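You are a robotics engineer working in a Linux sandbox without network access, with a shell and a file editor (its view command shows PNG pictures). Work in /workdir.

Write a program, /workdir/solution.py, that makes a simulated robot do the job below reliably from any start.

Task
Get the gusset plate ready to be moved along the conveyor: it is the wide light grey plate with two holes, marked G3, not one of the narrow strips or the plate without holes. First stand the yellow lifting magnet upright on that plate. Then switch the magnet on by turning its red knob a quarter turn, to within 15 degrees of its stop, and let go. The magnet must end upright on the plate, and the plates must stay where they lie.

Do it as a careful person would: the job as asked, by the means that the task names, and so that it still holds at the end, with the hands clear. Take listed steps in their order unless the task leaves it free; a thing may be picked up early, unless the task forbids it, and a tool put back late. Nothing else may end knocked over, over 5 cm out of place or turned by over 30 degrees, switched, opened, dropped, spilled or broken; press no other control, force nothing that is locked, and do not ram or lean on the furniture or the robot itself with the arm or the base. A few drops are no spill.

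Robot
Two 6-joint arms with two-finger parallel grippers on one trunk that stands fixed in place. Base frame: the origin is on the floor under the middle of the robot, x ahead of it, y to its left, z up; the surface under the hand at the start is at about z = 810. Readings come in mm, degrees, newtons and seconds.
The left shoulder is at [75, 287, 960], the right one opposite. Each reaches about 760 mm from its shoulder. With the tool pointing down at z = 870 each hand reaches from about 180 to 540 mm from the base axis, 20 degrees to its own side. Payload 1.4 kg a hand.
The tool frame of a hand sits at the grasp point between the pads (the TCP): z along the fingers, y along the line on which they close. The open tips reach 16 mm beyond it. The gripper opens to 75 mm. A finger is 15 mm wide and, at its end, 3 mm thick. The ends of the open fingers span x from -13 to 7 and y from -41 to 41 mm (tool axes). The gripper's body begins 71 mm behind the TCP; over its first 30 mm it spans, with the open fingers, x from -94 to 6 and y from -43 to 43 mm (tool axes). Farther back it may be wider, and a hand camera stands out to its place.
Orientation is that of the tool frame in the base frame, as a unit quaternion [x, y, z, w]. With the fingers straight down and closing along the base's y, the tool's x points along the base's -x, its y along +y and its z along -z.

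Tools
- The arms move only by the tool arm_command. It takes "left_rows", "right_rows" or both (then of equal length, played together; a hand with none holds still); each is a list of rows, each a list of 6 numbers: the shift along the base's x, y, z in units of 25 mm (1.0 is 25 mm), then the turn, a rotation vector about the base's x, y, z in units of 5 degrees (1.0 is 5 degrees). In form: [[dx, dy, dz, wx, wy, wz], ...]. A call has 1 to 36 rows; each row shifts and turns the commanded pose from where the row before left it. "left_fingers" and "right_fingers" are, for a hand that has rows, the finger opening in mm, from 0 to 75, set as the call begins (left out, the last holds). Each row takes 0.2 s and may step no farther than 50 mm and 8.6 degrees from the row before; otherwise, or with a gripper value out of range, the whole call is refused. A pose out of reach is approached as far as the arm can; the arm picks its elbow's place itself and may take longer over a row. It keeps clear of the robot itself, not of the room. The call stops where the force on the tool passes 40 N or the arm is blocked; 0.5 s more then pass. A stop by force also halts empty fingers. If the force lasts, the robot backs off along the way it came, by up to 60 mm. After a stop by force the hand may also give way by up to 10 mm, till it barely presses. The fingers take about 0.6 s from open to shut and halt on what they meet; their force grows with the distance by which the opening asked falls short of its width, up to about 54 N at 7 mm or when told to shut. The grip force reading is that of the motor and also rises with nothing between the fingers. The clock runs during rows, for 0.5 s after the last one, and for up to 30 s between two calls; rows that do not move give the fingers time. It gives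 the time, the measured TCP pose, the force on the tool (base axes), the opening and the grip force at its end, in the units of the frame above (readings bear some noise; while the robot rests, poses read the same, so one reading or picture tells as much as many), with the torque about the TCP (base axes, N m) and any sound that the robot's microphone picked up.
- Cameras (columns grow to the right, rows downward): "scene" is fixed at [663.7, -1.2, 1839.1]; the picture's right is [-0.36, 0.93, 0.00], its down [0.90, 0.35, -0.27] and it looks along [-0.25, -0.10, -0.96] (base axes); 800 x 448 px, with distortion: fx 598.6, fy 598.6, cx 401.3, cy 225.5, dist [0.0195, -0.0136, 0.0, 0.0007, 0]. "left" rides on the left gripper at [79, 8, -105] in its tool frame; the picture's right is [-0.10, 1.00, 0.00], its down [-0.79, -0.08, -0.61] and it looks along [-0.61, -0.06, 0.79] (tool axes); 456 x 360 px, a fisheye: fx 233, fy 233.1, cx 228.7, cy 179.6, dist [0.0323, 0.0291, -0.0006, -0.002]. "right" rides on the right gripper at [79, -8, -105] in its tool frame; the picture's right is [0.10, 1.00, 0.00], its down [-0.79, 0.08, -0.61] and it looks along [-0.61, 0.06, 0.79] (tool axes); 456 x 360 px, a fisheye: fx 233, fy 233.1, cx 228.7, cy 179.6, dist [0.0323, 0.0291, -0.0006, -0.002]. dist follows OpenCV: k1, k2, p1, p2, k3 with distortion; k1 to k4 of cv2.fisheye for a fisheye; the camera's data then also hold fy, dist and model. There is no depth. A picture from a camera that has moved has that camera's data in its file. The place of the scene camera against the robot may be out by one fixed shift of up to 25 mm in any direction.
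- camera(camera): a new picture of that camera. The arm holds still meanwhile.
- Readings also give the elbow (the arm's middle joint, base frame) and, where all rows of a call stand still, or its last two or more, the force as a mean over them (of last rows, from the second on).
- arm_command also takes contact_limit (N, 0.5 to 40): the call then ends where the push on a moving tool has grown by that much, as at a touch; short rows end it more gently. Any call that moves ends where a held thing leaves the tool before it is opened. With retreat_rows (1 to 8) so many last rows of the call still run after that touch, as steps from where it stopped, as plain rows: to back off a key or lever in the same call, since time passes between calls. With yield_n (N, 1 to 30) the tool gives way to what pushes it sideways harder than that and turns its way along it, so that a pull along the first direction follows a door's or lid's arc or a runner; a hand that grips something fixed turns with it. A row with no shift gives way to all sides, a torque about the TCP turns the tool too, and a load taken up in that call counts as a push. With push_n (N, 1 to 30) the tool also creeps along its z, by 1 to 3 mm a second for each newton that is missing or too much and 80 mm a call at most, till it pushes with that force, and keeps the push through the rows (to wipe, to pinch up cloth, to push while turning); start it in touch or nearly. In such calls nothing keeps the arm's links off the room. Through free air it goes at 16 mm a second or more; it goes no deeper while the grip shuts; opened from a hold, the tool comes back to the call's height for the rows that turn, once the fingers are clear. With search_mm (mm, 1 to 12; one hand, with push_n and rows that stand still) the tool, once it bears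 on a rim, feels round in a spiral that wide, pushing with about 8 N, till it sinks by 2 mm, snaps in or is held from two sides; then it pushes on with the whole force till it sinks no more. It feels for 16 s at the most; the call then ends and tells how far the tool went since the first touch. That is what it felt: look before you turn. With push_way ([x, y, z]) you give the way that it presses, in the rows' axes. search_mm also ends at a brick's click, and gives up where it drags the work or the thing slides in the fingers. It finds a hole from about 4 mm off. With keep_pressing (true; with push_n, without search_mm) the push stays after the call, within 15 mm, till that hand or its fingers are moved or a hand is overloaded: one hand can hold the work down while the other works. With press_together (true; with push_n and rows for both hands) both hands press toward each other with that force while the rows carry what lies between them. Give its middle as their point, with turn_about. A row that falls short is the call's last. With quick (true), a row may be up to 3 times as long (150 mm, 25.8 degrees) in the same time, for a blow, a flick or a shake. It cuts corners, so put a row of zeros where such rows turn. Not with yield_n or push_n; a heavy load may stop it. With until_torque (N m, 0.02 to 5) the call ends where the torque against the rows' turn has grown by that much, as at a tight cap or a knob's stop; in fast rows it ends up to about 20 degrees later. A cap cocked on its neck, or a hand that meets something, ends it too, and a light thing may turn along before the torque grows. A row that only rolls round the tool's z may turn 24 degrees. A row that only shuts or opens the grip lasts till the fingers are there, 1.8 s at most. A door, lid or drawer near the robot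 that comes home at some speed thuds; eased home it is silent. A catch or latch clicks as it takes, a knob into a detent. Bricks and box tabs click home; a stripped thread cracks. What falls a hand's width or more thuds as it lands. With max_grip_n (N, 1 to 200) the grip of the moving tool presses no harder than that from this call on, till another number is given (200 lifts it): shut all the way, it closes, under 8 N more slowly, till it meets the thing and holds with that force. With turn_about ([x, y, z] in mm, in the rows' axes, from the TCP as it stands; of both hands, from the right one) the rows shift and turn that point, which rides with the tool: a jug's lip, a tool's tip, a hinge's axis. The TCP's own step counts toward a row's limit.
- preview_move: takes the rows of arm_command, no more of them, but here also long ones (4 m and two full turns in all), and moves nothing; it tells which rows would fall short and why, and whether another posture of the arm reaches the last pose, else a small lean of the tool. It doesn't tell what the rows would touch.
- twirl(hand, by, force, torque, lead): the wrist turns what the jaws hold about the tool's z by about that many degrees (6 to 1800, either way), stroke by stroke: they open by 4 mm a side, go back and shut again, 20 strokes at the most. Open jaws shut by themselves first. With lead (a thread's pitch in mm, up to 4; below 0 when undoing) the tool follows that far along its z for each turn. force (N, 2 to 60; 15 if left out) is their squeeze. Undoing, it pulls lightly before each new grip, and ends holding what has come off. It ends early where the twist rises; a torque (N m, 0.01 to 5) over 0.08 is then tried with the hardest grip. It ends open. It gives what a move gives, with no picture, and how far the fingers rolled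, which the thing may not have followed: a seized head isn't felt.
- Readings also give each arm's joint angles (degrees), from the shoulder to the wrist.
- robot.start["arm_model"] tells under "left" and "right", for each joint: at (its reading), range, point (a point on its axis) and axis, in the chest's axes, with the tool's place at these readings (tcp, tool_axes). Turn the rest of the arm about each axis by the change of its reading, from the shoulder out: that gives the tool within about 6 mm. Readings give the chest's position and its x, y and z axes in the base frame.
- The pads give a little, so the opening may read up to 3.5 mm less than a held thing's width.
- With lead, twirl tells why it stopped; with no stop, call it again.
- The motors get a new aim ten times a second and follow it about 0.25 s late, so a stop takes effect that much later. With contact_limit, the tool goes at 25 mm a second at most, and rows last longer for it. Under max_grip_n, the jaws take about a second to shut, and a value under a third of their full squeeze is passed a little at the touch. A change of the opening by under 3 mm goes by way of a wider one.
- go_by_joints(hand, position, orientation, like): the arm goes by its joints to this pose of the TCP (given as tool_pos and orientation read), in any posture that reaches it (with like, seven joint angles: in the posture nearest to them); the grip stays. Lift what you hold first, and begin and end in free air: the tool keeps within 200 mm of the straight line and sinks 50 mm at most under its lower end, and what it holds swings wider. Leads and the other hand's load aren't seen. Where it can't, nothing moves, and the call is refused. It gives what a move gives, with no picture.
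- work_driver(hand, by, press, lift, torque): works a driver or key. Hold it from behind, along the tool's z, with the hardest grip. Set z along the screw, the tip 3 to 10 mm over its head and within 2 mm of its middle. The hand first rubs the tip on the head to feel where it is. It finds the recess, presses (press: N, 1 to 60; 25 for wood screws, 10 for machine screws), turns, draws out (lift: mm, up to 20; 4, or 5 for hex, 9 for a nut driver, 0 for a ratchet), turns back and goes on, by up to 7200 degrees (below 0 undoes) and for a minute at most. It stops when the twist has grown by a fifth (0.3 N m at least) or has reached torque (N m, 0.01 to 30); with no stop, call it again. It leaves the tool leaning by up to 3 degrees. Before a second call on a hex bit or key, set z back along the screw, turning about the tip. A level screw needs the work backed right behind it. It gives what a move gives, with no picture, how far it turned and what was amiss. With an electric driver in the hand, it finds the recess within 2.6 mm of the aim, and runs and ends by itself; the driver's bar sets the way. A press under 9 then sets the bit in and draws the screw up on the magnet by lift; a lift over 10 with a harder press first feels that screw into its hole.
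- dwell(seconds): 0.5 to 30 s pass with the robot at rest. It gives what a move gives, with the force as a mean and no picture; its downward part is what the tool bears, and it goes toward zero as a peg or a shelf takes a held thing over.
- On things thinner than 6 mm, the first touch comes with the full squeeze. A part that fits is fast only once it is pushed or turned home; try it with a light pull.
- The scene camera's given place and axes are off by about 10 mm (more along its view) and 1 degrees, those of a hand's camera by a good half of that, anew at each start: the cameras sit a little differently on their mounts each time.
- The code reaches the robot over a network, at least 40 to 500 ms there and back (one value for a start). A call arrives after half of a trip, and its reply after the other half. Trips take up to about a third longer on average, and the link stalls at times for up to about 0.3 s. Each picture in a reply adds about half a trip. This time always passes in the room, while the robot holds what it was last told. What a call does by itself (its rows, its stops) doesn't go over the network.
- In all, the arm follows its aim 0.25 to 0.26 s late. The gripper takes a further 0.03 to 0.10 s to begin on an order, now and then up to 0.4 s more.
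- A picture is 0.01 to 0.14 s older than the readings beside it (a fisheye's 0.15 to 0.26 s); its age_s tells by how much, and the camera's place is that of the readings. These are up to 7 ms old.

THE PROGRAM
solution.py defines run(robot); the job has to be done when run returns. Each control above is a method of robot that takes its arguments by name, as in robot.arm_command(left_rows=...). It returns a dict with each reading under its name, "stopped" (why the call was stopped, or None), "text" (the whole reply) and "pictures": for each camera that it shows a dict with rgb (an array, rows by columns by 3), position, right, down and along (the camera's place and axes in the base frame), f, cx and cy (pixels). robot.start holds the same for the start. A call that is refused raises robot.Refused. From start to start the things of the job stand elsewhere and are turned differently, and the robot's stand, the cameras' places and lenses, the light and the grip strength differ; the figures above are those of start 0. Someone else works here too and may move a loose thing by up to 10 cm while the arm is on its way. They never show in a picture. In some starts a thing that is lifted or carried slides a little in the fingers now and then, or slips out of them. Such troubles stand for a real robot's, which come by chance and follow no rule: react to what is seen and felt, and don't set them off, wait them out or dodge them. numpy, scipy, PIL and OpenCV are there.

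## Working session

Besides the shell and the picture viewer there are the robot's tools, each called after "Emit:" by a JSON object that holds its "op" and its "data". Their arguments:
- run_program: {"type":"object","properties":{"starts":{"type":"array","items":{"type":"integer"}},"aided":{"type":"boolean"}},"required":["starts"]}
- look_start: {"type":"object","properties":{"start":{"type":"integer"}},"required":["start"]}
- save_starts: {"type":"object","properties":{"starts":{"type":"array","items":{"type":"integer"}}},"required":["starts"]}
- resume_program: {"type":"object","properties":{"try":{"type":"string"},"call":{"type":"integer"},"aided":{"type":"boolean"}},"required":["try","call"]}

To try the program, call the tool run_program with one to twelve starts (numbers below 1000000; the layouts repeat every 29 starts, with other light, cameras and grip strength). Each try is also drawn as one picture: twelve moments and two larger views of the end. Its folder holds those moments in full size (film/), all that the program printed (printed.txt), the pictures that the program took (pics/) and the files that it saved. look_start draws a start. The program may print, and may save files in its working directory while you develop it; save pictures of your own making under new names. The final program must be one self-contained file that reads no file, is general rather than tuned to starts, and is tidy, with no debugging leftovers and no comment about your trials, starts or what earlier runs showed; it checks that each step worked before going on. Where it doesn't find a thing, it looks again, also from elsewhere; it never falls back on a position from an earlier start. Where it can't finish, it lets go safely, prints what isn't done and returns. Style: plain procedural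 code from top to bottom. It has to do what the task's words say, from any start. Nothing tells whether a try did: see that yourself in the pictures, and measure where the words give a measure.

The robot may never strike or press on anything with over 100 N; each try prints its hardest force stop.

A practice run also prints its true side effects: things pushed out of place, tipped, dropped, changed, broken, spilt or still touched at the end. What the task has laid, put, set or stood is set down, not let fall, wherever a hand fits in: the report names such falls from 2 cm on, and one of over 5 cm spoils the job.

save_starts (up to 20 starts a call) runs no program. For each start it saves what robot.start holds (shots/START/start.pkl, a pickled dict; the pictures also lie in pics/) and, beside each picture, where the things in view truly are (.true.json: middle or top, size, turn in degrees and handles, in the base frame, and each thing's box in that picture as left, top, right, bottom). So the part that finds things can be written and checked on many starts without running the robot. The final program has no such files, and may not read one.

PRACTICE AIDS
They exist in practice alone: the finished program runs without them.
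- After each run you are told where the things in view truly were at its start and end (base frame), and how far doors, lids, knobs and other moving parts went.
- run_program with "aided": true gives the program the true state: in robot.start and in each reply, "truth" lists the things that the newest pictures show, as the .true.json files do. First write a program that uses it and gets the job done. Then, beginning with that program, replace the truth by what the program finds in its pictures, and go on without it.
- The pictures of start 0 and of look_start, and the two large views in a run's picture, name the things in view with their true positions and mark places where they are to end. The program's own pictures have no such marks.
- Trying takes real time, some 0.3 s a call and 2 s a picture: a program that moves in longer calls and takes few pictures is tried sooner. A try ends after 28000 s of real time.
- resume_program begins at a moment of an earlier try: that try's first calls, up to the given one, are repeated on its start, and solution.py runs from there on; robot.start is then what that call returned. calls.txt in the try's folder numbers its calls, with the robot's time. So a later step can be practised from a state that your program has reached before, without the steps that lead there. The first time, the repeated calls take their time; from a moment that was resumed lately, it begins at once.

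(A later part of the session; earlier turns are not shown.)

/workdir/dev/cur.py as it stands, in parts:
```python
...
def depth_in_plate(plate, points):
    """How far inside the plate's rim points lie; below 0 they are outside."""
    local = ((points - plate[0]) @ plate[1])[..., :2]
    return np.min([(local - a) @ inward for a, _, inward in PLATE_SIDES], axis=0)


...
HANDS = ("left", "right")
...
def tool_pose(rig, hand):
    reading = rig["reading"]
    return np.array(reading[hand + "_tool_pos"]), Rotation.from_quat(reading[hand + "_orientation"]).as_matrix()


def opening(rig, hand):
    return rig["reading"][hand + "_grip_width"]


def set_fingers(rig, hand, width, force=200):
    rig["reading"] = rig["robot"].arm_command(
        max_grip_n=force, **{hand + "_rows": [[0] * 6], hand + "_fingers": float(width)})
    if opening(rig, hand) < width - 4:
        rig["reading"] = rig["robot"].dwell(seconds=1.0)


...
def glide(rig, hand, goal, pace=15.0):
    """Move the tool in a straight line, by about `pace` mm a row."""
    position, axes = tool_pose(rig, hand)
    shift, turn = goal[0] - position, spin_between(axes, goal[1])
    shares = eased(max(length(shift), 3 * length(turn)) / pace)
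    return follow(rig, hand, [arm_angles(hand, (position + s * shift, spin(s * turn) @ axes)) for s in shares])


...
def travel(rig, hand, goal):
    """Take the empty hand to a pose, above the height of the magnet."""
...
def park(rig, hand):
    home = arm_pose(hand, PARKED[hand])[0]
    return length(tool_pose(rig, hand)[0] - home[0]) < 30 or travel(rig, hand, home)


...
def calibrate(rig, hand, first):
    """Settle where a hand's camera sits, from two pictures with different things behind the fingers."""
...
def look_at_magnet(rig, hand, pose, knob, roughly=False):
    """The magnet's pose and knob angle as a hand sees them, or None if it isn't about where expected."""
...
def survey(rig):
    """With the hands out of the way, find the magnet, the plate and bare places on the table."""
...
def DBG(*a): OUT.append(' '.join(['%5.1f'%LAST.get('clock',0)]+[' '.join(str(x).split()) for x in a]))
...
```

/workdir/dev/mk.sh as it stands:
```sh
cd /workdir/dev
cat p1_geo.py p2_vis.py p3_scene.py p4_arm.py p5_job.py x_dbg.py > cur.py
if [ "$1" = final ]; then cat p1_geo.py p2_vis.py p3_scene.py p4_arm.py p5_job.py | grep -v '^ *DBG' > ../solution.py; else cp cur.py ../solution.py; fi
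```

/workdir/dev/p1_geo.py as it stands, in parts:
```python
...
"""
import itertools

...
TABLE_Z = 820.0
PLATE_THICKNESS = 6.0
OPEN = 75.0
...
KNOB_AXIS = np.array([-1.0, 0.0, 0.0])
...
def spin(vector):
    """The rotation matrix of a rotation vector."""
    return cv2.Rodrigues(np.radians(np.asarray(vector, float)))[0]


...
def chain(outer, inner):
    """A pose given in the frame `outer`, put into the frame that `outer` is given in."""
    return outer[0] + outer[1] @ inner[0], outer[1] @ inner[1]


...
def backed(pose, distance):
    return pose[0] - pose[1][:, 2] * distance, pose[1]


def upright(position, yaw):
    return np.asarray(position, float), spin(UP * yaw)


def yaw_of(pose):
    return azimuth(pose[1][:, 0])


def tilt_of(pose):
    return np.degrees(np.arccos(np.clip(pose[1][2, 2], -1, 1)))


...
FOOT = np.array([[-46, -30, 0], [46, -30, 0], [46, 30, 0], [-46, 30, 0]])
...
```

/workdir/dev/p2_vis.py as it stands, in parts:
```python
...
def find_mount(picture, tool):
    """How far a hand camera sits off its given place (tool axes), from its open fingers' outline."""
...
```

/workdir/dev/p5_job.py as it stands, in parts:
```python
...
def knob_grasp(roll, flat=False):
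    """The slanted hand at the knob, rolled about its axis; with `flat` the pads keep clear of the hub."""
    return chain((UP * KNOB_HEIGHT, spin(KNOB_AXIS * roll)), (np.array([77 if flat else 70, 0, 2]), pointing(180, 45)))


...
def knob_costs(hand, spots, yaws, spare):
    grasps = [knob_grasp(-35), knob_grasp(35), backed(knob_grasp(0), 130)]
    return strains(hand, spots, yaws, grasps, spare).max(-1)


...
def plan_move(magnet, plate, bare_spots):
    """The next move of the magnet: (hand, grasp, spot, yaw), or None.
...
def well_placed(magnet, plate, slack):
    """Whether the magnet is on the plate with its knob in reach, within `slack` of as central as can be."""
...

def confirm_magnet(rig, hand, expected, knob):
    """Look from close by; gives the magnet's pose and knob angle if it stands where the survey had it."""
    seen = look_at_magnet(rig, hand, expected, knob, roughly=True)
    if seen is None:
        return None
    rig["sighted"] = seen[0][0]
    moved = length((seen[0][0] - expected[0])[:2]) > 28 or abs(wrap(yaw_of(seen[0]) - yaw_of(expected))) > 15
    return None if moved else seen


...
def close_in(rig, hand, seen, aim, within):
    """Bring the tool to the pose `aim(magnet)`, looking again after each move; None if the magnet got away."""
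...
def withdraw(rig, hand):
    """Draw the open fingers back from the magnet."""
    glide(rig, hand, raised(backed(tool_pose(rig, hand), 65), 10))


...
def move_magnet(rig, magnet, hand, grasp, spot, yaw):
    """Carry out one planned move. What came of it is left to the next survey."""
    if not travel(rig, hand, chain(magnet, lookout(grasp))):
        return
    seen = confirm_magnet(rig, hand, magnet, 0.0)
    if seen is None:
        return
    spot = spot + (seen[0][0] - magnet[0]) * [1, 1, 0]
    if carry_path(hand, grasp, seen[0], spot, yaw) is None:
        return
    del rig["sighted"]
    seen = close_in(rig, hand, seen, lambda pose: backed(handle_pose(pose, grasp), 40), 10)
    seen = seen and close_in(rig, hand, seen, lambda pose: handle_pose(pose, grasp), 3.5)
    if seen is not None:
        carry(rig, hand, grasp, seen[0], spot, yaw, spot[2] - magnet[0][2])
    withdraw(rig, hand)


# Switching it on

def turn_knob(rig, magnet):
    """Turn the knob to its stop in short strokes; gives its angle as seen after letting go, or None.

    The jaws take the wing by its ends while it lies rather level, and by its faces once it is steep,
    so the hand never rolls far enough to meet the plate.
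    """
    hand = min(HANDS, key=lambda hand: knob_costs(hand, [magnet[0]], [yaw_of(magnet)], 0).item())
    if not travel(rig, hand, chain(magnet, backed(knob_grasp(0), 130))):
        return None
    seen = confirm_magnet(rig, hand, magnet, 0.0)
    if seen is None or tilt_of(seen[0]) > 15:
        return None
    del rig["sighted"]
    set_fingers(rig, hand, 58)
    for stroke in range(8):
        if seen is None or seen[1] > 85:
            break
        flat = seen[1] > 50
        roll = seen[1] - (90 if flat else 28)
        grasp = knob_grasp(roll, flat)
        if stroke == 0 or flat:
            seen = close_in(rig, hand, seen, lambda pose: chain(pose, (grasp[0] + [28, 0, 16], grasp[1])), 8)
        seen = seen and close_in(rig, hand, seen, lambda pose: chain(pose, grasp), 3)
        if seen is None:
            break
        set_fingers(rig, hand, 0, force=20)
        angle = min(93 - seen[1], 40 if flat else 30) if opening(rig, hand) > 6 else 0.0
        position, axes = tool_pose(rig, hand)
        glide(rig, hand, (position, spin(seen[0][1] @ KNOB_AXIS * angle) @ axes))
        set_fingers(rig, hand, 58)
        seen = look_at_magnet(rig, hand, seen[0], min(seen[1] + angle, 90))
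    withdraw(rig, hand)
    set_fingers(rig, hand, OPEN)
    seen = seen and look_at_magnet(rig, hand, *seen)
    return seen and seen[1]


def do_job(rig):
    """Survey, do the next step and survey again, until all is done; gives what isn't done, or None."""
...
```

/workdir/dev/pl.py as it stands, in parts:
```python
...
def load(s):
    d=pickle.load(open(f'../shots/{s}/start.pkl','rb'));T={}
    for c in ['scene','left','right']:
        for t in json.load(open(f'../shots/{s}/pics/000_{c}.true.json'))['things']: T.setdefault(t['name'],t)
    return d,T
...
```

View /workdir/runs/009_start20/film.png

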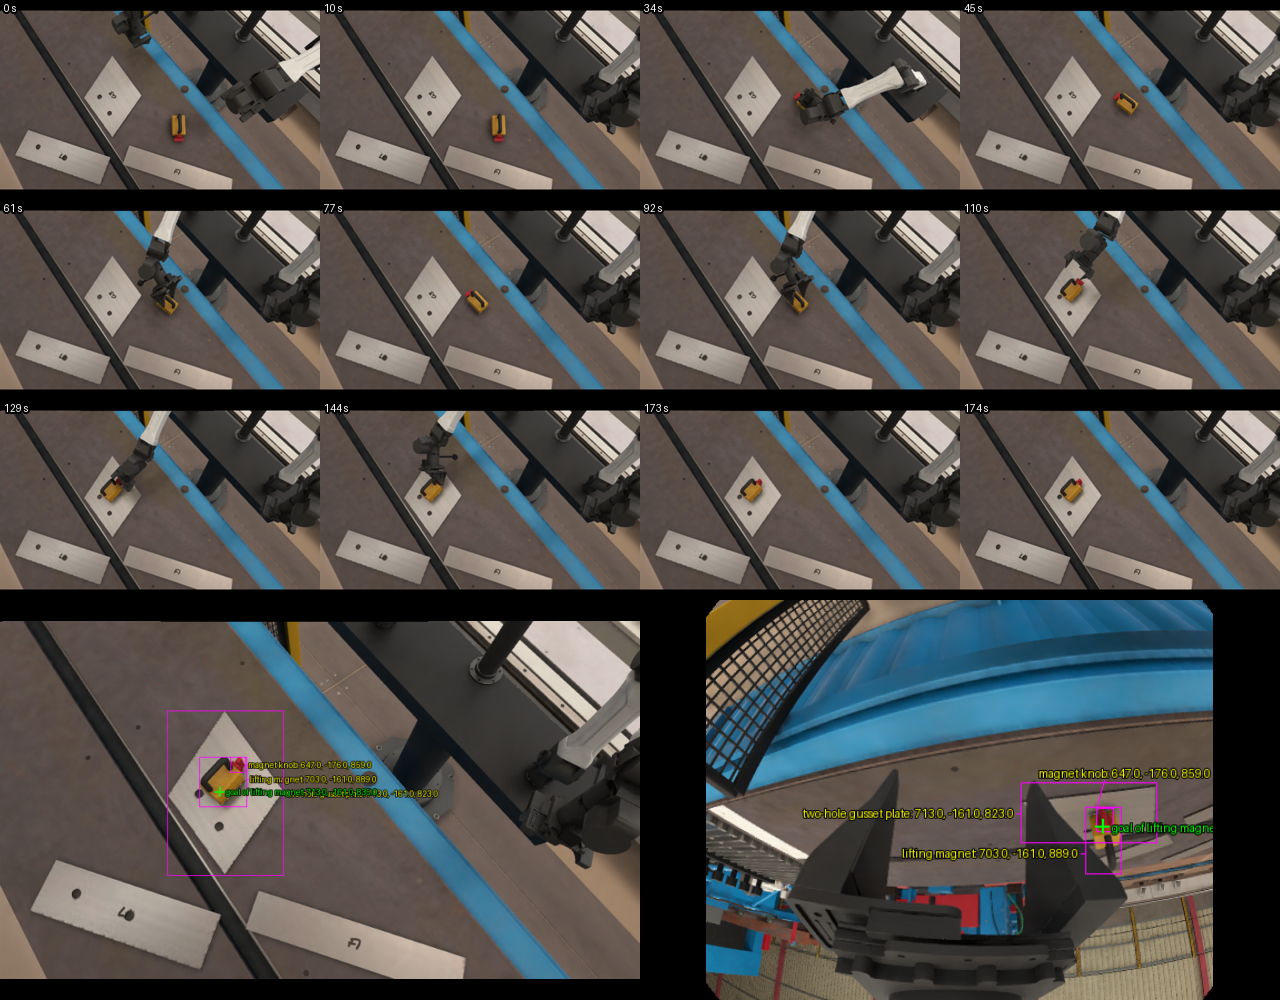

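```bash
cd /workdir && for s in 4 16; do echo == $s; tac runs/009_start$s/dbg.txt | sed '/aimed/q' | tac | grep -v 'plate score' | sed 's/load 0.0 //; s/follow //' | cut -c1-170 | grep -v '\(left\|right\) [0-9][0-9] err'| head -48; done
```

```text
== 4
 49.9 aimed [ 511. -218.7 846.5] -165
 49.9 look [ 517.3 -219. 897.7] yaw -168 tilt 5 knob -2 fit 0.001 tcp in M [ 7.6 -0.3 113.3] | true [512.0, -224.0, 889.0] -167.0 0 0.0
 51.6 fingers right 75.0 75.2 0.0 [505.4, -219.4, 948.1]
 53.5 right 6 err [ 0.3 -1.1 0.3] [-0.3 0.4 -0.7 0.7 0.4 -0.1] F [2.7, 0.5, -0.6] w 75.2
 56.3 survey [ 514.6 -194. 826. ] -166 [ 513.3 -219.2 826. ] shift [ 7.2 30.2 0. ] on True
 60.5 right 9 err [-1.9 -1.8 -0.3] [-0.7 -0.3 0. 0.6 0.8 -0.1] F [0.7, -1.1, 0.1] w 75.2
 62.3 right 5 err [0.2 2.6 1. ] [ 0.5 0. -0.2 0. -0. 0.1] F [3.3, -0.6, 1.6] w 75.2
 62.3 look [ 520.1 -217.5 915.2] yaw -168 tilt 5 knob -0 fit 0.004 tcp in M [157.4 -23.7 116. ] | true [512.0, -224.0, 889.0] -167.0 0 0.0
 64.4 fingers right 58.0 58.0 0.0 [356.9, -229.3, 953.4]
 66.6 right 8 err [ 0.5 -0.2 7.2] [-0.2 -1.5 0.3 -0. 0.6 -0.8] F [-5.8, -1.9, 6.9] w 57.8
 67.7 right 2 err [3.1 1. 6.6] [ 0.3 -0.5 -0.2 -0.6 -0.7 -0.3] F [-7.1, -2.1, 9.2] w 57.9
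 68.7 right 2 err [3.4 0.9 5.9] [ 0.2 -0.2 -0.5 -0.3 -0.8 -0.1] F [-8.5, -1.1, 10.1] w 57.8
 69.7 right 2 err [2.8 1.3 5.4] [ 0.3 -0.3 -0.3 -0.4 -0.6 -0.2] F [-8.3, -0.1, 12.6] w 57.6
 69.7 look [ 521.4 -216.9 911.9] yaw -169 tilt 7 knob 0 fit 0.010 tcp in M [95.7 -0.1 60.5] | true [522.0, -224.0, 889.0] -168.0 0 -0.0
 71.3 right 2 err [ -5.4 -0.5 -18.7] [-0.2 2.4 0.9 -0.8 1.1 0.4] F [0.3, 2.2, -0.3] w 58.1
 72.5 right 3 err [-6.5 -0.1 -9.8] [-0. 0.5 0.6 1. 1. 0.4] F [0.3, 0.3, -2.7] w 58.1
 73.6 right 2 err [-1.4 -2.1 -1.8] [-0.2 0.1 0.1 0.3 -0.2 0.4] F [1.0, 0.4, -1.6] w 58.1
 73.6 look [ 523.2 -217.7 916.2] yaw -169 tilt 7 knob -0 fit 0.017 tcp in M [102.1 1.2 45.6] | true [525.0, -224.0, 889.0] -169.0 0 0.0
 75.5 right 4 err [ 0.5 -0.6 1.3] [-0.3 -0.3 -0.2 0.5 0.5 -0.2] F [-5.3, -2.5, 0.9] w 58.1
 75.5 look [ 521.5 -219. 912.5] yaw -170 tilt 7 knob -0 fit 0.015 tcp in M [67.2 -1.3 39.9] | true [525.0, -224.0, 889.0] -169.0 0 0.0
 77.0 right 2 err [-0.2 -0.6 -1.4] [-0.1 0.2 0.2 -0.4 0.1 -0.1] F [-1.0, -2.1, 0.9] w 58.1
 77.0 look [ 520. -217.1 912.8] yaw -169 tilt 7 knob 0 fit 0.017 tcp in M [69.4 1.3 33.1] | true [525.0, -224.0, 889.0] -169.0 0 0.0
 79.3 fingers right 0.0 44.2 16.5 [455.4, -230.4, 874.1]
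 81.3 right 7 err [ 2.3 -3. 1.6] [ 0.2 -0.1 0.2 -0.9 -1.6 -0.3] F [0.8, 0.5, 0.1] w 44.2
 82.4 fingers right 58.0 58.3 0.0 [457.1, -230.7, 876.1]
 82.4 look [ 522.5 -220.7 914.7] yaw -169 tilt 6 knob 30 fit 0.021 tcp in M [69.7 -2.2 31.4] | true [525.0, -224.0, 889.0] -169.0 0 30.6
 83.9 right 2 err [-4.3 1.5 -4.6] [0. 0.2 0.4 0.4 0.6 0.4] F [0.2, 1.3, -2.5] w 58.3
 84.9 right 2 err [1.8 1.4 2.4] [ 0. -0. -0.6 0.5 0.3 0. ] F [-2.2, 1.2, -3.0] w 58.3
 86.0 right 2 err [ 2.5 -0.3 2.8] [-0. -0.1 -0.3 -0.1 -0.2 -0.1] F [3.1, 0.8, -0.7] w 58.3
 87.0 right 2 err [-0.1 -0.7 -0.3] [-0.1 -0. 0.1 -0.1 -0. 0. ] F [3.0, 1.1, 0.1] w 58.3
 87.0 look [ 523.8 -222. 914.4] yaw -169 tilt 6 knob 31 fit 0.013 tcp in M [71.4 -0.4 35.5] | true [525.0, -224.0, 889.0] -169.0 0 30.6
 89.5 fingers right 0.0 44.3 17.7 [456.1, -234.0, 878.8]
 91.6 right 7 err [-2.1 -3.8 -3.7] [-0.3 -0.1 0.4 0.5 -0.8 -0.7] F [-5.2, -0.1, 1.4] w 44.3
 92.6 fingers right 58.0 58.2 0.2 [456.7, -237.0, 877.7]
 92.6 look [ 521.8 -223.8 910.2] yaw -169 tilt 6 knob 61 fit 0.016 tcp in M [69.3 1.2 37.2] | true [525.0, -224.0, 889.0] -169.0 0 61.2
 96.5 look [ 522.3 -215.8 915.7] yaw -170 tilt 6 knob 61 fit 0.016 tcp in M [106.8 6.8 46.7] | true [525.0, -224.0, 889.0] -169.0 0 61.2
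 98.1 right 2 err [ 1.7 -0.3 0.6] [-0.2 0.2 -0.2 -0.2 0.2 -0.5] F [-1.4, -3.0, 0.3] w 58.2
 98.1 look [ 522.9 -214.9 915.1] yaw -170 tilt 6 knob 61 fit 0.012 tcp in M [104. -0. 52.] | true [525.0, -224.0, 889.0] -169.0 0 61.2
100.0 right 4 err [0.2 2.7 2.1] [ 0.5 -0.2 0.1 -0.4 -0.3 0.1] F [-3.0, -1.4, 3.1] w 58.2
101.0 right 2 err [ 0.8 -0.5 1.2] [-0.2 -0.2 0.1 -0.4 0.2 -0. ] F [-2.5, -0.6, 0.7] w 58.2
101.0 look [ 520.6 -218.4 912.5] yaw -170 tilt 7 knob 61 fit 0.014 tcp in M [73.3 -3.5 38.8] | true [525.0, -224.0, 889.0] -169.0 0 61.2
102.6 right 2 err [ 1.2 -1.1 -1. ] [-0.3 0.3 -0.4 0.4 0.2 -0. ] F [2.0, 3.0, 1.6] w 58.2
102.6 look [ 519.7 -219.3 912.5] yaw -169 tilt 7 knob 61 fit 0.017 tcp in M [75.1 -0.7 33.6] | true [525.0, -224.0, 889.0] -169.0 0 61.2
107.1 fingers right 0.0 12.1 23.8 [447.5, -231.6, 872.5]
109.8 !! None ['heard: click']
109.8 right 8 err [ 2.7 -3.2 1.3] [ 0.3 0. -0.1 -0.4 -1.5 -1.6] F [-0.6, 2.5, -0.9] w 12.6
110.9 fingers right 58.0 58.1 0.1 [448.3, -231.9, 872.8]
110.9 look [ 523.4 -222.1 915. ] yaw -170 tilt 7 knob 89 fit 0.013 tcp in M [79.9 -2.4 29.4] | true [525.0, -224.0, 889.0] -169.0 0 90.0
== 16
 70.7 aimed [ 691. -215.5 827.4] -165
 70.7 look [ 694.1 -216.8 888.9] yaw -165 tilt 1 knob -0 fit 0.002 tcp in M [ 7.6 0.2 106.2] | true [689.0, -219.0, 889.0] -165.0 0 0.0
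 73.4 fingers right 75.0 74.7 0.0 [685.9, -218.4, 931.6]
 75.4 right 6 err [0.8 0.6 5.4] [ 0. -0.3 -0.3 -0.1 -0.1 0.5] F [8.2, 1.1, 0.8] w 74.7
 79.3 survey [ 678.4 -217.4 826. ] -165 [ 668.2 -206.9 826. ] shift [0. 0. 0.] on True
 86.3 right 5 err [1.2 1.5 2.8] [ 0.1 -0.1 -0.2 -0.1 0.2 -0.3] F [-0.5, 0.4, 1.9] w 74.7
 86.3 look [ 700.2 -219.6 886.2] yaw -165 tilt 1 knob 0 fit 0.006 tcp in M [180.1 -7.9 134.8] | true [689.0, -219.0, 889.0] -165.0 0 0.0
 88.8 fingers right 58.0 57.2 0.0 [522.5, -256.5, 954.5]
 91.5 right 9 err [-2.2 -0.7 2.1] [ 0.1 -0.5 0.3 0.4 -0.2 -0.3] F [-2.5, -0.5, 1.3] w 57.2
 91.5 look [ 694.5 -214.7 890. ] yaw -165 tilt 2 knob -0 fit 0.017 tcp in M [96.3 4.4 49.8] | true [689.0, -219.0, 889.0] -165.0 0 -0.0
 93.7 right 4 err [ 1.3 0.4 -0.8] [ 0. 0.3 -0.2 -0.3 -0.1 -0.3] F [-4.8, -2.2, 1.2] w 57.2
 93.7 look [ 705.7 -211.7 890.8] yaw -166 tilt 2 knob 0 fit 0.014 tcp in M [79.9 1.3 32.7] | true [701.0, -218.0, 889.0] -168.0 0 -0.0
 95.7 right 2 err [2. 2.4 0.6] [ 0.1 0.1 0. -0.7 0.5 -0.1] F [-8.9, -3.9, -0.3] w 57.2
 96.8 right 2 err [1.1 0.5 0.6] [-0. 0.3 -1. 1. 0.1 0.1] F [-0.9, -1.1, -0.7] w 57.2
 96.8 look [ 705. -213.6 891.4] yaw -167 tilt 2 knob 0 fit 0.016 tcp in M [67.9 -1.9 35.2] | true [701.0, -218.0, 889.0] -168.0 0 -0.0
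 99.5 fingers right 0.0 44.2 18.1 [638.9, -228.3, 861.9]
101.9 right 8 err [ 1.1 -2.7 -1.2] [-0.1 0.2 -0.1 -0.1 -0.7 -0.2] F [-5.5, -0.7, 0.2] w 44.2
103.9 fingers right 58.0 58.0 0.0 [640.0, -230.9, 861.1]
103.9 look [ 706.1 -214.2 889.8] yaw -167 tilt 2 knob 30 fit 0.010 tcp in M [68.6 0.7 35.3] | true [701.0, -218.0, 889.0] -168.0 0 29.5
105.9 right 2 err [-0.6 2.2 -2.7] [-0.1 0.3 0. -0.1 1.1 -0.3] F [4.5, 0.3, 0.3] w 58.0
107.0 right 2 err [-0.6 2.4 -2.8] [ 0.1 0.3 0. -0.2 0.5 0.5] F [4.5, 0.0, 0.2] w 58.0
108.2 right 2 err [-1.1 -0.7 -3.1] [-0.1 0.2 0.2 -0. 0.1 0.4] F [0.0, 0.2, -1.1] w 58.0
109.3 right 2 err [-1.2 -0.9 -1.9] [ 0. 0.1 -0.1 0.4 -0.4 0.2] F [4.3, 0.8, -2.5] w 58.0
109.3 look [ 706.5 -214.1 890.3] yaw -167 tilt 2 knob 29 fit 0.013 tcp in M [71.7 1. 32.2] | true [701.0, -218.0, 889.0] -168.0 0 29.5
111.4 right 2 err [0.8 0.6 1.3] [ 0. 0.1 -0.4 0.3 0.1 -0.1] F [4.3, 0.2, -2.4] w 58.0
111.4 look [ 706.3 -213.5 890.4] yaw -167 tilt 2 knob 29 fit 0.011 tcp in M [69.1 0.4 36.5] | true [701.0, -218.0, 889.0] -168.0 0 29.5
114.0 fingers right 0.0 44.3 17.0 [638.7, -229.4, 862.9]
116.4 right 8 err [ 0.9 -3.7 -2.1] [-0. -0.1 0.4 -0.3 -1.3 -0.4] F [-6.2, 1.9, -0.4] w 44.2
118.3 fingers right 58.0 58.4 0.1 [639.5, -232.2, 860.6]
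118.3 look [ 706.3 -214.6 888.9] yaw -168 tilt 2 knob 58 fit 0.010 tcp in M [69.6 2.4 36. ] | true [701.0, -218.0, 889.0] -168.0 0 58.5
122.7 look [ 705.6 -213.5 892.5] yaw -167 tilt 2 knob 58 fit 0.015 tcp in M [103.4 -3.7 50. ] | true [701.0, -218.0, 889.0] -168.0 0 58.5
125.0 right 4 err [0.6 0.5 8.7] [-0.1 -1.2 0.6 -0.5 0.5 -0.5] F [-5.6, -1.3, 1.1] w 58.4
126.2 right 2 err [2.1 0.1 2.4] [-0. 0. -0.4 -0.1 -0.1 -0.3] F [-5.3, -1.6, 1.3] w 58.4
127.4 right 2 err [1.7 0.7 1.4] [ 0. 0.2 -0.6 0.2 0. -0.2] F [0.3, 0.2, 2.4] w 58.4
128.6 right 2 err [ 0. -0.3 -1.2] [ 0. 0.1 0.2 -0.5 -0.2 -0.1] F [1.9, 0.3, 0.1] w 58.4
128.6 look [ 704.5 -213.1 891.7] yaw -167 tilt 2 knob 59 fit 0.011 tcp in M [75.9 -0. 33.8] | true [701.0, -218.0, 889.0] -168.0 0 58.5
133.7 fingers right 0.0 12.2 21.9 [630.0, -232.1, 859.5]
136.0 !! None ['heard: click']
136.0 right 8 err [ 1.1 -1.3 -2. ] [ 0.4 0.2 0.1 -0.5 -1.6 -1.3] F [-6.6, 0.6, -0.7] w 12.1
137.9 fingers right 58.0 57.9 0.1 [630.9, -232.6, 858.0]
137.9 look [ 707.3 -215. 889.2] yaw -167 tilt 1 knob 90 fit 0.013 tcp in M [78.4 -0.1 31.9] | true [701.0, -218.0, 889.0] -168.0 0 90.0
140.6 right 6 err [-0.6 0.7 -7.4] [-0.5 1. -0.2 0.2 1.5 1.6] F [5.1, 1.1, -0.7] w 57.9
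142.6 fingers right 75.0 74.7 0.1 [584.2, -240.3, 904.6]
142.6 look [ 709.3 -216.2 888.1] yaw -167 tilt 1 knob 91 fit 0.005 tcp in M [127.2 -4.1 80.2] | true [701.0, -218.0, 889.0] -168.0 0 90.0
145.2 right 6 err [-0.8 -1.4 -0.2] [-0.2 0.3 -0.8 1.1 0.1 -0.1] F [-0.4, -0.5, -2.6] w 74.7
149.2 survey [ 690.8 -216.4 826. ] -168 [ 668.1 -206.9 826. ] shift [0. 0. 0.] on True
```

```bash
cd /workdir && grep -n ' 6[0-9]\.[0-9] s\| 7[0-6]\.[0-9] s' runs/009_start4/calls.txt; ls runs/009_start4/pics/*.png | tr '\n' ' ' | sed 's/runs.009_start4.pics.//g'; ls runs/009_start4/film; echo; tac runs/009_start5/dbg.txt | sed '/aimed/q' | tac | grep -v 'plate score' | sed 's/load 0.0 //; s/follow //' | cut -c1-170 | grep -v '\(left\|right\) [0-9][0-9] err'| head -24
```

```text
32:32 60.5 s arm_command
33:33 62.3 s arm_command
34:34 62.4 s camera
35:35 64.4 s arm_command
36:36 66.6 s arm_command
37:37 67.7 s arm_command
38:38 68.7 s arm_command
39:39 69.7 s arm_command
40:40 69.9 s camera
41:41 71.3 s arm_command
42:42 72.5 s arm_command
43:43 73.6 s arm_command
44:44 73.7 s camera
45:45 75.5 s arm_command
46:46 75.6 s camera
000_left.png 000_right.png 000_scene.png 002_left.png 005_right.png 006_scene.png 009_right.png 012_scene.png 015_right.png 017_right.png 019_right.png 023_right.png 027_right.png 030_right.png 034_right.png 039_scene.png 043_right.png 050_right.png 055_right.png 057_right.png 059_right.png 064_right.png 070_right.png 075_right.png 077_right.png 080_right.png 083_right.png 086_right.png 091_right.png 094_right.png 098_scene.png 00_0s.png
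01_8s.png
02_20s.png
03_28s.png
04_40s.png
05_56s.png
06_68s.png
07_79s.png
08_92s.png
09_103s.png
10_116s.png
11_119s.png

 29.6 aimed [ 564.2 -152.6 825.9] 135
 29.6 look [ 560.6 -154.1 887.7] yaw 135 tilt 1 knob 0 fit 0.002 tcp in M [ 3.3 -1.4 109.9] | true [557.0, -156.0, 889.0] 136.0 0 0.0
 32.2 fingers left 75.0 75.0 0.0 [559.9, -150.4, 934.2]
 34.0 left 6 err [ 0.6 -0.2 -9.8] [ 0.1 1. -0.1 0. -0.2 -0.1] F [5.5, -4.4, 1.1] w 75.0
 35.2 left 3 err [0.5 0.6 0.3] [ 0.1 -0.1 0.2 -0.2 0. -0. ] F [-1.0, -0.1, -1.7] w 75.0
 40.0 survey [ 528.7 -160. 826. ] 137 [ 539.6 -139.6 826. ] shift [0. 0. 0.] on True
 47.5 left 5 err [ 0.6 -2.4 4.8] [-0.2 -0.2 -0.4 -0.1 0.2 -0.1] F [-0.7, -0.7, 1.8] w 75.0
 47.5 look [ 561.7 -159. 879.7] yaw 135 tilt 2 knob -0 fit 0.004 tcp in M [183.9 30.5 137.1] | true [557.0, -156.0, 889.0] 136.0 0 0.0
 50.1 left 4 err [ 0.6 -0.8 -4.8] [ 0. 0.3 0.6 -0.8 -0.1 0.1] F [-0.7, 0.4, -3.2] w 75.0
 54.3 survey [ 560. -159.2 826. ] 137 [ 570.9 -139. 826. ] shift [31.3 0.8 0. ] on True
 62.0 left 5 err [-0.6 -2.9 4.2] [-0.3 -0.2 -0.4 0.1 0.1 -0.2] F [-1.3, 1.7, 1.9] w 75.0
 62.0 look [ 560.3 -159. 880.9] yaw 135 tilt 2 knob 0 fit 0.004 tcp in M [161.7 7.7 136.2] | true [557.0, -156.0, 889.0] 136.0 0 0.0
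 64.1 fingers left 58.0 58.0 0.1 [442.6, -50.1, 956.4]
 66.5 left 9 err [-0. -0.7 1.1] [-0.2 -0.2 0.1 -0. 0.5 0.2] F [-9.5, 4.5, 1.2] w 58.0
 66.5 look [ 562.8 -156.7 886.9] yaw 135 tilt 2 knob -0 fit 0.011 tcp in M [97.5 3.1 45.3] | true [557.0, -156.0, 889.0] 136.0 0 0.0
 68.2 left 3 err [-2.6 2.8 -0.4] [ 0.1 -0.3 0.2 1. -0.2 -0.1] F [-5.3, 3.6, 0.8] w 58.0
 69.3 left 2 err [ 1. -1.9 1.1] [-0. 0.1 -0.1 -0.6 -0.2 -0.1] F [-6.0, 4.1, 1.2] w 58.0
 70.3 left 2 err [ 1.5 -0.7 0.8] [-0. 0.1 -0.2 -0.2 0.1 -0. ] F [0.0, 0.8, 1.1] w 58.0
 70.3 look [ 569.5 -169.5 889.5] yaw 131 tilt 2 knob 1 fit 0.016 tcp in M [82.7 0.8 33.8] | true [565.0, -168.0, 889.0] 131.0 0 -0.0
 71.8 left 2 err [ 0.4 -0. -0.5] [-0.1 -0.1 0.3 -0.3 0.4 -0.2] F [-10.1, 5.1, -1.0] w 58.0
 71.8 look [ 570.6 -167.1 890.1] yaw 130 tilt 2 knob 0 fit 0.008 tcp in M [68.8 1.6 34. ] | true [565.0, -168.0, 889.0] 131.0 0 -0.0
 74.3 fingers left 0.0 44.0 16.3 [525.8, -115.5, 860.6]
 76.3 left 7 err [-0.9 -2.5 -1.6] [-0.1 0.1 0.5 -0.9 -0.3 -0. ] F [11.0, -8.2, 0.3] w 44.0
 78.6 fingers left 58.0 57.9 0.0 [525.6, -117.2, 858.0]
```

```bash
cd /workdir/dev && cat > pics_at.py <<'E'
import pickle,sys,numpy as np,cv2
out=[]
for a in sys.argv[1:]:
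    p,t0,t1=a.split(':');t=0
    for n,kw,r in pickle.load(open('../runs/'+p+'/log.pkl','rb')):
        if r and 'clock' in r: t=r['clock']
        if n=='camera' and float(t0)<=t<=float(t1) and kw['camera']!='scene':
            im=np.ascontiguousarray(r['pictures'][kw['camera']]['rgb'][...,::-1]);im=np.uint8(255*(im/255)**.7);cv2.putText(im,'%s %.1f'%(p,t),(5,350),0,.6,(0,255,0),1);out.append(im)
while len(out)%3: out.append(out[0]*0)
cv2.imwrite('c.png',np.vstack([np.hstack(out[i:i+3]) for i in range(0,len(out),3)]))
E
rm -f c.png; python pics_at.py 009_start4:69:76 009_start5:66:72 009_start16:91:97
```

```text
(no output)
```

View /workdir/dev/c.png

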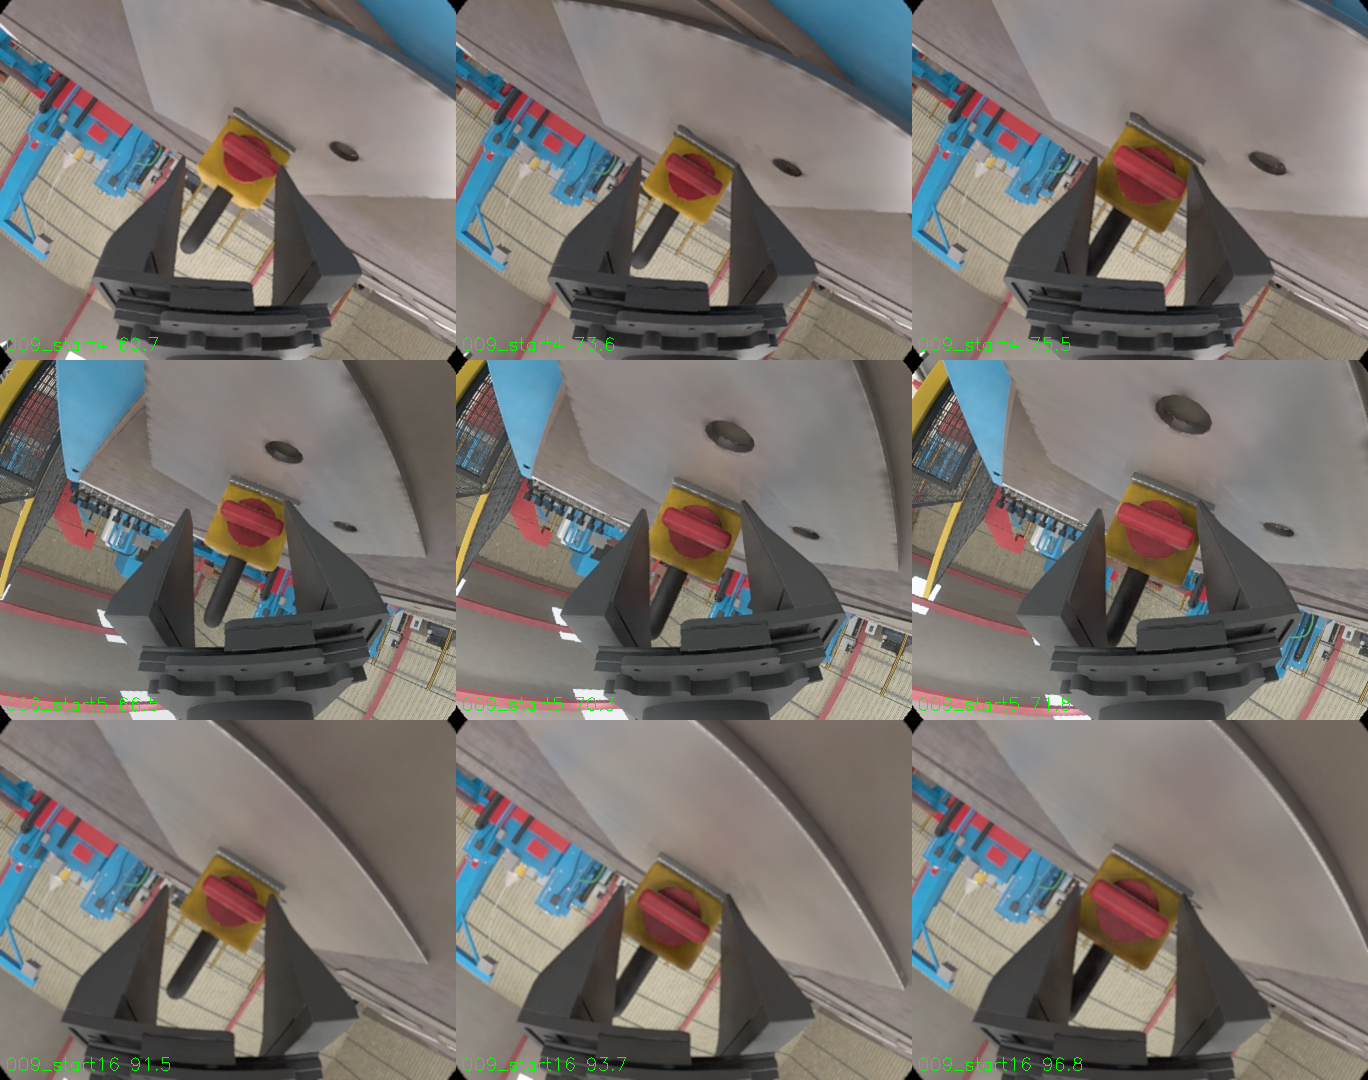

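View /workdir/runs/009_start4/film/06_68s.png

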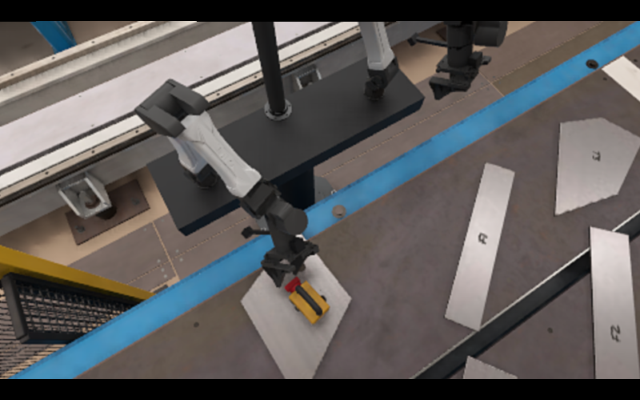

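```bash
cd /workdir/dev && python - <<'E'
s=open('p5_job.py').read()
s=s.replace("77 if flat else 70","76 if flat else 70")
a=s.index('# Switching it on')
s=s[:a]+'''# Switching it on

def stroke(rig, hand, seen, at_knob):
    """Grip the knob's wing, turn it by about 30 degrees and let go; gives what the hand sees then, or None.

    The jaws take the wing by its ends while it lies rather level, and by its faces once it is steep,
    so the hand never rolls far enough to meet the plate.
    """
    flat = seen[1] > 50
    grasp = knob_grasp(seen[1] - 90 if flat else max(seen[1] - 28, -8), flat)
    if flat or not at_knob:
        if at_knob:
            glide(rig, hand, backed(tool_pose(rig, hand), 45))
        set_fingers(rig, hand, 48 if flat else OPEN)
        seen = close_in(rig, hand, seen, lambda pose: chain(pose, backed(grasp, 48)), 8)
    seen = seen and close_in(rig, hand, seen, lambda pose: chain(pose, grasp), 3.5)
    if seen is None:
        return None
    set_fingers(rig, hand, 0, force=20)
    angle = min(93 - seen[1], 40 if flat else 31) if opening(rig, hand) > 6 else 0.0
    position, axes = tool_pose(rig, hand)
    glide(rig, hand, (position, spin(seen[0][1] @ KNOB_AXIS * angle) @ axes))
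    rig["knob"] = min(seen[1] + angle, 90)
    set_fingers(rig, hand, 48 if flat else 58)
    return look_at_magnet(rig, hand, seen[0], rig["knob"])


def switch_on(rig, magnet):
    """Turn the knob to its stop; tells whether it is seen there after the hand has drawn back."""
    hand = min(HANDS, key=lambda hand: knob_costs(hand, [magnet[0]], [yaw_of(magnet)], 0).item())
    if not travel(rig, hand, chain(magnet, backed(knob_grasp(0), 130))):
        return False
    seen = confirm_magnet(rig, hand, magnet)
    if seen is None or tilt_of(seen[0]) > 15:
        return False
    del rig["sighted"]
    for count in range(6):
        if seen is None or seen[1] > 85:
            break
        seen = stroke(rig, hand, seen, count > 0)
    withdraw(rig, hand)
    set_fingers(rig, hand, OPEN)
    seen = seen and look_at_magnet(rig, hand, *seen)
    if seen is not None:
        rig["knob"] = seen[1]
    return seen is not None and seen[1] > 81


# The job

def do_job(rig):
    """Survey, do the next step and survey again, until all is done; gives what isn't done, or None."""
    mounts = {hand: find_mount(rig["reading"]["pictures"][hand], tool_pose(rig, hand)) for hand in HANDS}
    for hand in HANDS:
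        park(rig, hand)
        calibrate(rig, hand, mounts[hand])
    switched_on, misses = False, 0
    for step in itertools.count():
        magnet, plate, bare_spots = survey(rig)
        if magnet is None or plate is None:
            misses += 1
            if misses < 3:
                continue
            missing = "the upright magnet" if magnet is None else "plate G3"
            return f"{missing} was not found, so the magnet is not known to stand on G3 switched on"
        on_plate = depth_in_plate(plate, magnet[0] + FOOT @ magnet[1].T).min() > 0
        magnet = upright([*magnet[0][:2], TABLE_Z + on_plate * PLATE_THICKNESS], yaw_of(magnet))
        DBG('survey', magnet[0], '%.0f' % yaw_of(magnet), plate[0], 'shift', rig['scene_shift'], 'on', on_plate)
        if switched_on:
            return None if on_plate else "the magnet is switched on but does not stand wholly on the plate"
        may_lift = rig["knob"] < 20
        content = well_placed(magnet, plate, 30 if step < 8 else np.inf)
        move = plan_move(magnet, plate, bare_spots) if may_lift and not content else None
        if step >= 18 or (move is None and not well_placed(magnet, plate, np.inf)):
            return "the magnet is not switched on" + ("" if on_plate else " and does not stand on the plate")
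        if move is None:
            switched_on = switch_on(rig, magnet)
        else:
            move_magnet(rig, magnet, *move)


def run(robot):
    rig = dict(robot=robot, reading=robot.start, scene_shift=np.zeros(3), knob=0.0)
    for hand in HANDS:
        rig[hand] = dict(mount=np.zeros(3), lead=np.zeros(6))
    try:
        undone = do_job(rig)
    except robot.Refused as refusal:
        undone = f"a command was refused ({refusal}), so the magnet is not known to stand on G3 switched on"
        for hand in HANDS:
            with contextlib.suppress(robot.Refused):
                set_fingers(rig, hand, OPEN)
                park(rig, hand)
    print("Done: the magnet stands on plate G3 and is switched on." if undone is None else f"Not done: {undone}.")
'''
s=s.replace("def confirm_magnet(rig, hand, expected, knob):","def confirm_magnet(rig, hand, expected):")
s=s.replace("look_at_magnet(rig, hand, expected, knob, roughly=True)",'look_at_magnet(rig, hand, expected, rig["knob"], roughly=True)')
s=s.replace("confirm_magnet(rig, hand, magnet, 0.0)","confirm_magnet(rig, hand, magnet)")
open('p5_job.py','w').write(s)
s=open('p1_geo.py').read()
s=s.replace("import itertools","import contextlib\nimport itertools")
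open('p1_geo.py','w').write(s)
E
cat > rep.py <<'E'
import sys,glob,re,numpy as np
for p in sorted(glob.glob('../runs/'+sys.argv[1]+'_start*'),key=lambda p:int(p.split('start')[1])):
    print('==',p[8:]);last=None;prev='';fits=[]
    for l in open(p+'/dbg.txt'):
        l=l.rstrip()
        if 'look [' in l:
            fits.append(float(re.search(r'fit ([\d.]+)',l)[1]))
            if fits[-1]>.06: print('  BADFIT',l[:120])
        m=re.search(r'true (\[.*?\]) (\S+) (\S+)',l)
        if m:
            c=np.array(eval(m[1]))
            if last is not None and np.linalg.norm(c-last)>2.1 and 'aimed' not in prev or m[3]!='0': print('  MOVED',l[:6],last,c,'tilt',m[3],l[l.index('tcp'):l.index('|')])
            last=c
        if '!!' in l and "None ['heard: click']" not in l: print('  ',l[:200])
        if ' plan ' in l: print('  ',l.split(' plate')[0])
        if 'mount' in l:
            x=[float(v) for v in re.findall(r'-?\d+\.\d*',l.replace('float64',''))][1:]
            if np.linalg.norm(np.subtract(x[:3],x[4:7]))>2.5 or min(x[3],x[7])<.4: print('  ',l[:18],np.round(x,2))
        if 'plate score' in l and float(l.split()[3])<.7: print('  ',l)
        prev=l
    print('   surveys',open(p+'/dbg.txt').read().count('survey'),'maxfit',max(fits or [0]))
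E
sh mk.sh; python rep.py 009
```

```text
== 009_start1
     7.8 plan left (180, 32, 0) [488.7 148.9 820. ] 155 -> [ 561.3 -134.2 826. ] 135
   surveys 3 maxfit 0.044
== 009_start2
     7.3 plan left (0, 40, -13) [527.4 44.9 820. ] 30 -> [510. 20. 820.] 285
    45.6 plan right (180, 56, 26) [518.6 36.5 820. ] -72 -> [ 620.4 -275.6 826. ] 210
   surveys 4 maxfit 0.029
== 009_start4
     7.1 plan right (180, 56, -26) [410. 99.7 820. ] 158 -> [ 505.8 -249.9 826. ] 180
    20.1 plan right (180, 56, -26) [417.1 129.8 820. ] 158 -> [ 513.1 -219.4 826. ] 195
  MOVED  69.7  [ 512. -224.  889.] [ 522. -224.  889.] tilt 0 tcp in M [95.7 -0.1 60.5] 
  MOVED  73.6  [ 522. -224.  889.] [ 525. -224.  889.] tilt 0 tcp in M [102.1 1.2 45.6] 
   surveys 4 maxfit 0.021
== 009_start5
     7.7 plan left (180, 32, 0) [506.1 122.9 820. ] 114 -> [ 539.6 -139.6 826. ] 135
  MOVED  70.3  [ 557. -156.  889.] [ 565. -168.  889.] tilt 0 tcp in M [82.7 0.8 33.8] 
   surveys 4 maxfit 0.021
== 009_start12
     7.7 plan left (0, 40, 0) [525.5 212.2 820. ] 44 -> [480. 110. 820.] 285
    41.5 plan right (180, 48, 26) [485.8 107.4 820. ] -75 -> [ 640.1 -191.8 826. ] 210
   surveys 5 maxfit 0.03
== 009_start16
     8.1 plan left (180, 56, 0) [476.5 194.6 820. ] 137 -> [510. 110. 820.] 195
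    41.1 plan right (180, 40, 0) [508.1 93.8 820. ] -166 -> [ 668.1 -206.7 826. ] 195
  MOVED  93.7  [ 689. -219.  889.] [ 701. -218.  889.] tilt 0 tcp in M [79.9 1.3 32.7] 
   surveys 4 maxfit 0.017
== 009_start17
     6.2 plan left (180, 48, -26) [486.4 -50. 820. ] 75 -> [510. -10. 820.] 165
    40.0 plan right (180, 32, 0) [517.6 -13.6 820. ] 164 -> [ 720.6 -226.8 826. ] 180
   surveys 4 maxfit 0.054
== 009_start20
     8.6 plan left (0, 40, -13) [544.8 165.6 820. ] 52 -> [510. 50. 820.] 285
    44.9 plan right (180, 32, 26) [521.3 49. 820. ] -77 -> [ 710.9 -173.5 826. ] 195
    67.2 !! stopped in row 17 (right hand): the held thing left the tool; the commanded pose is now the measured one ['stopped in row 17 (right hand): the held thing left the tool; the commanded pose is 
    76.6 plan right (180, 32, 26) [552.9 13.6 820. ] -85 -> [ 710.9 -173.4 826. ] 195
  MOVED  85.3  [520.  60. 883.] [552.  24. 883.] tilt 0 tcp in M [124.5 -4.3 190.2] 
   160.8 !! stopped in row 8 (right hand): the held thing left the tool; the commanded pose is now the measured one ['heard: click', 'stopped in row 8 (right hand): the held thing left the tool; the comm
   surveys 5 maxfit 0.015
```

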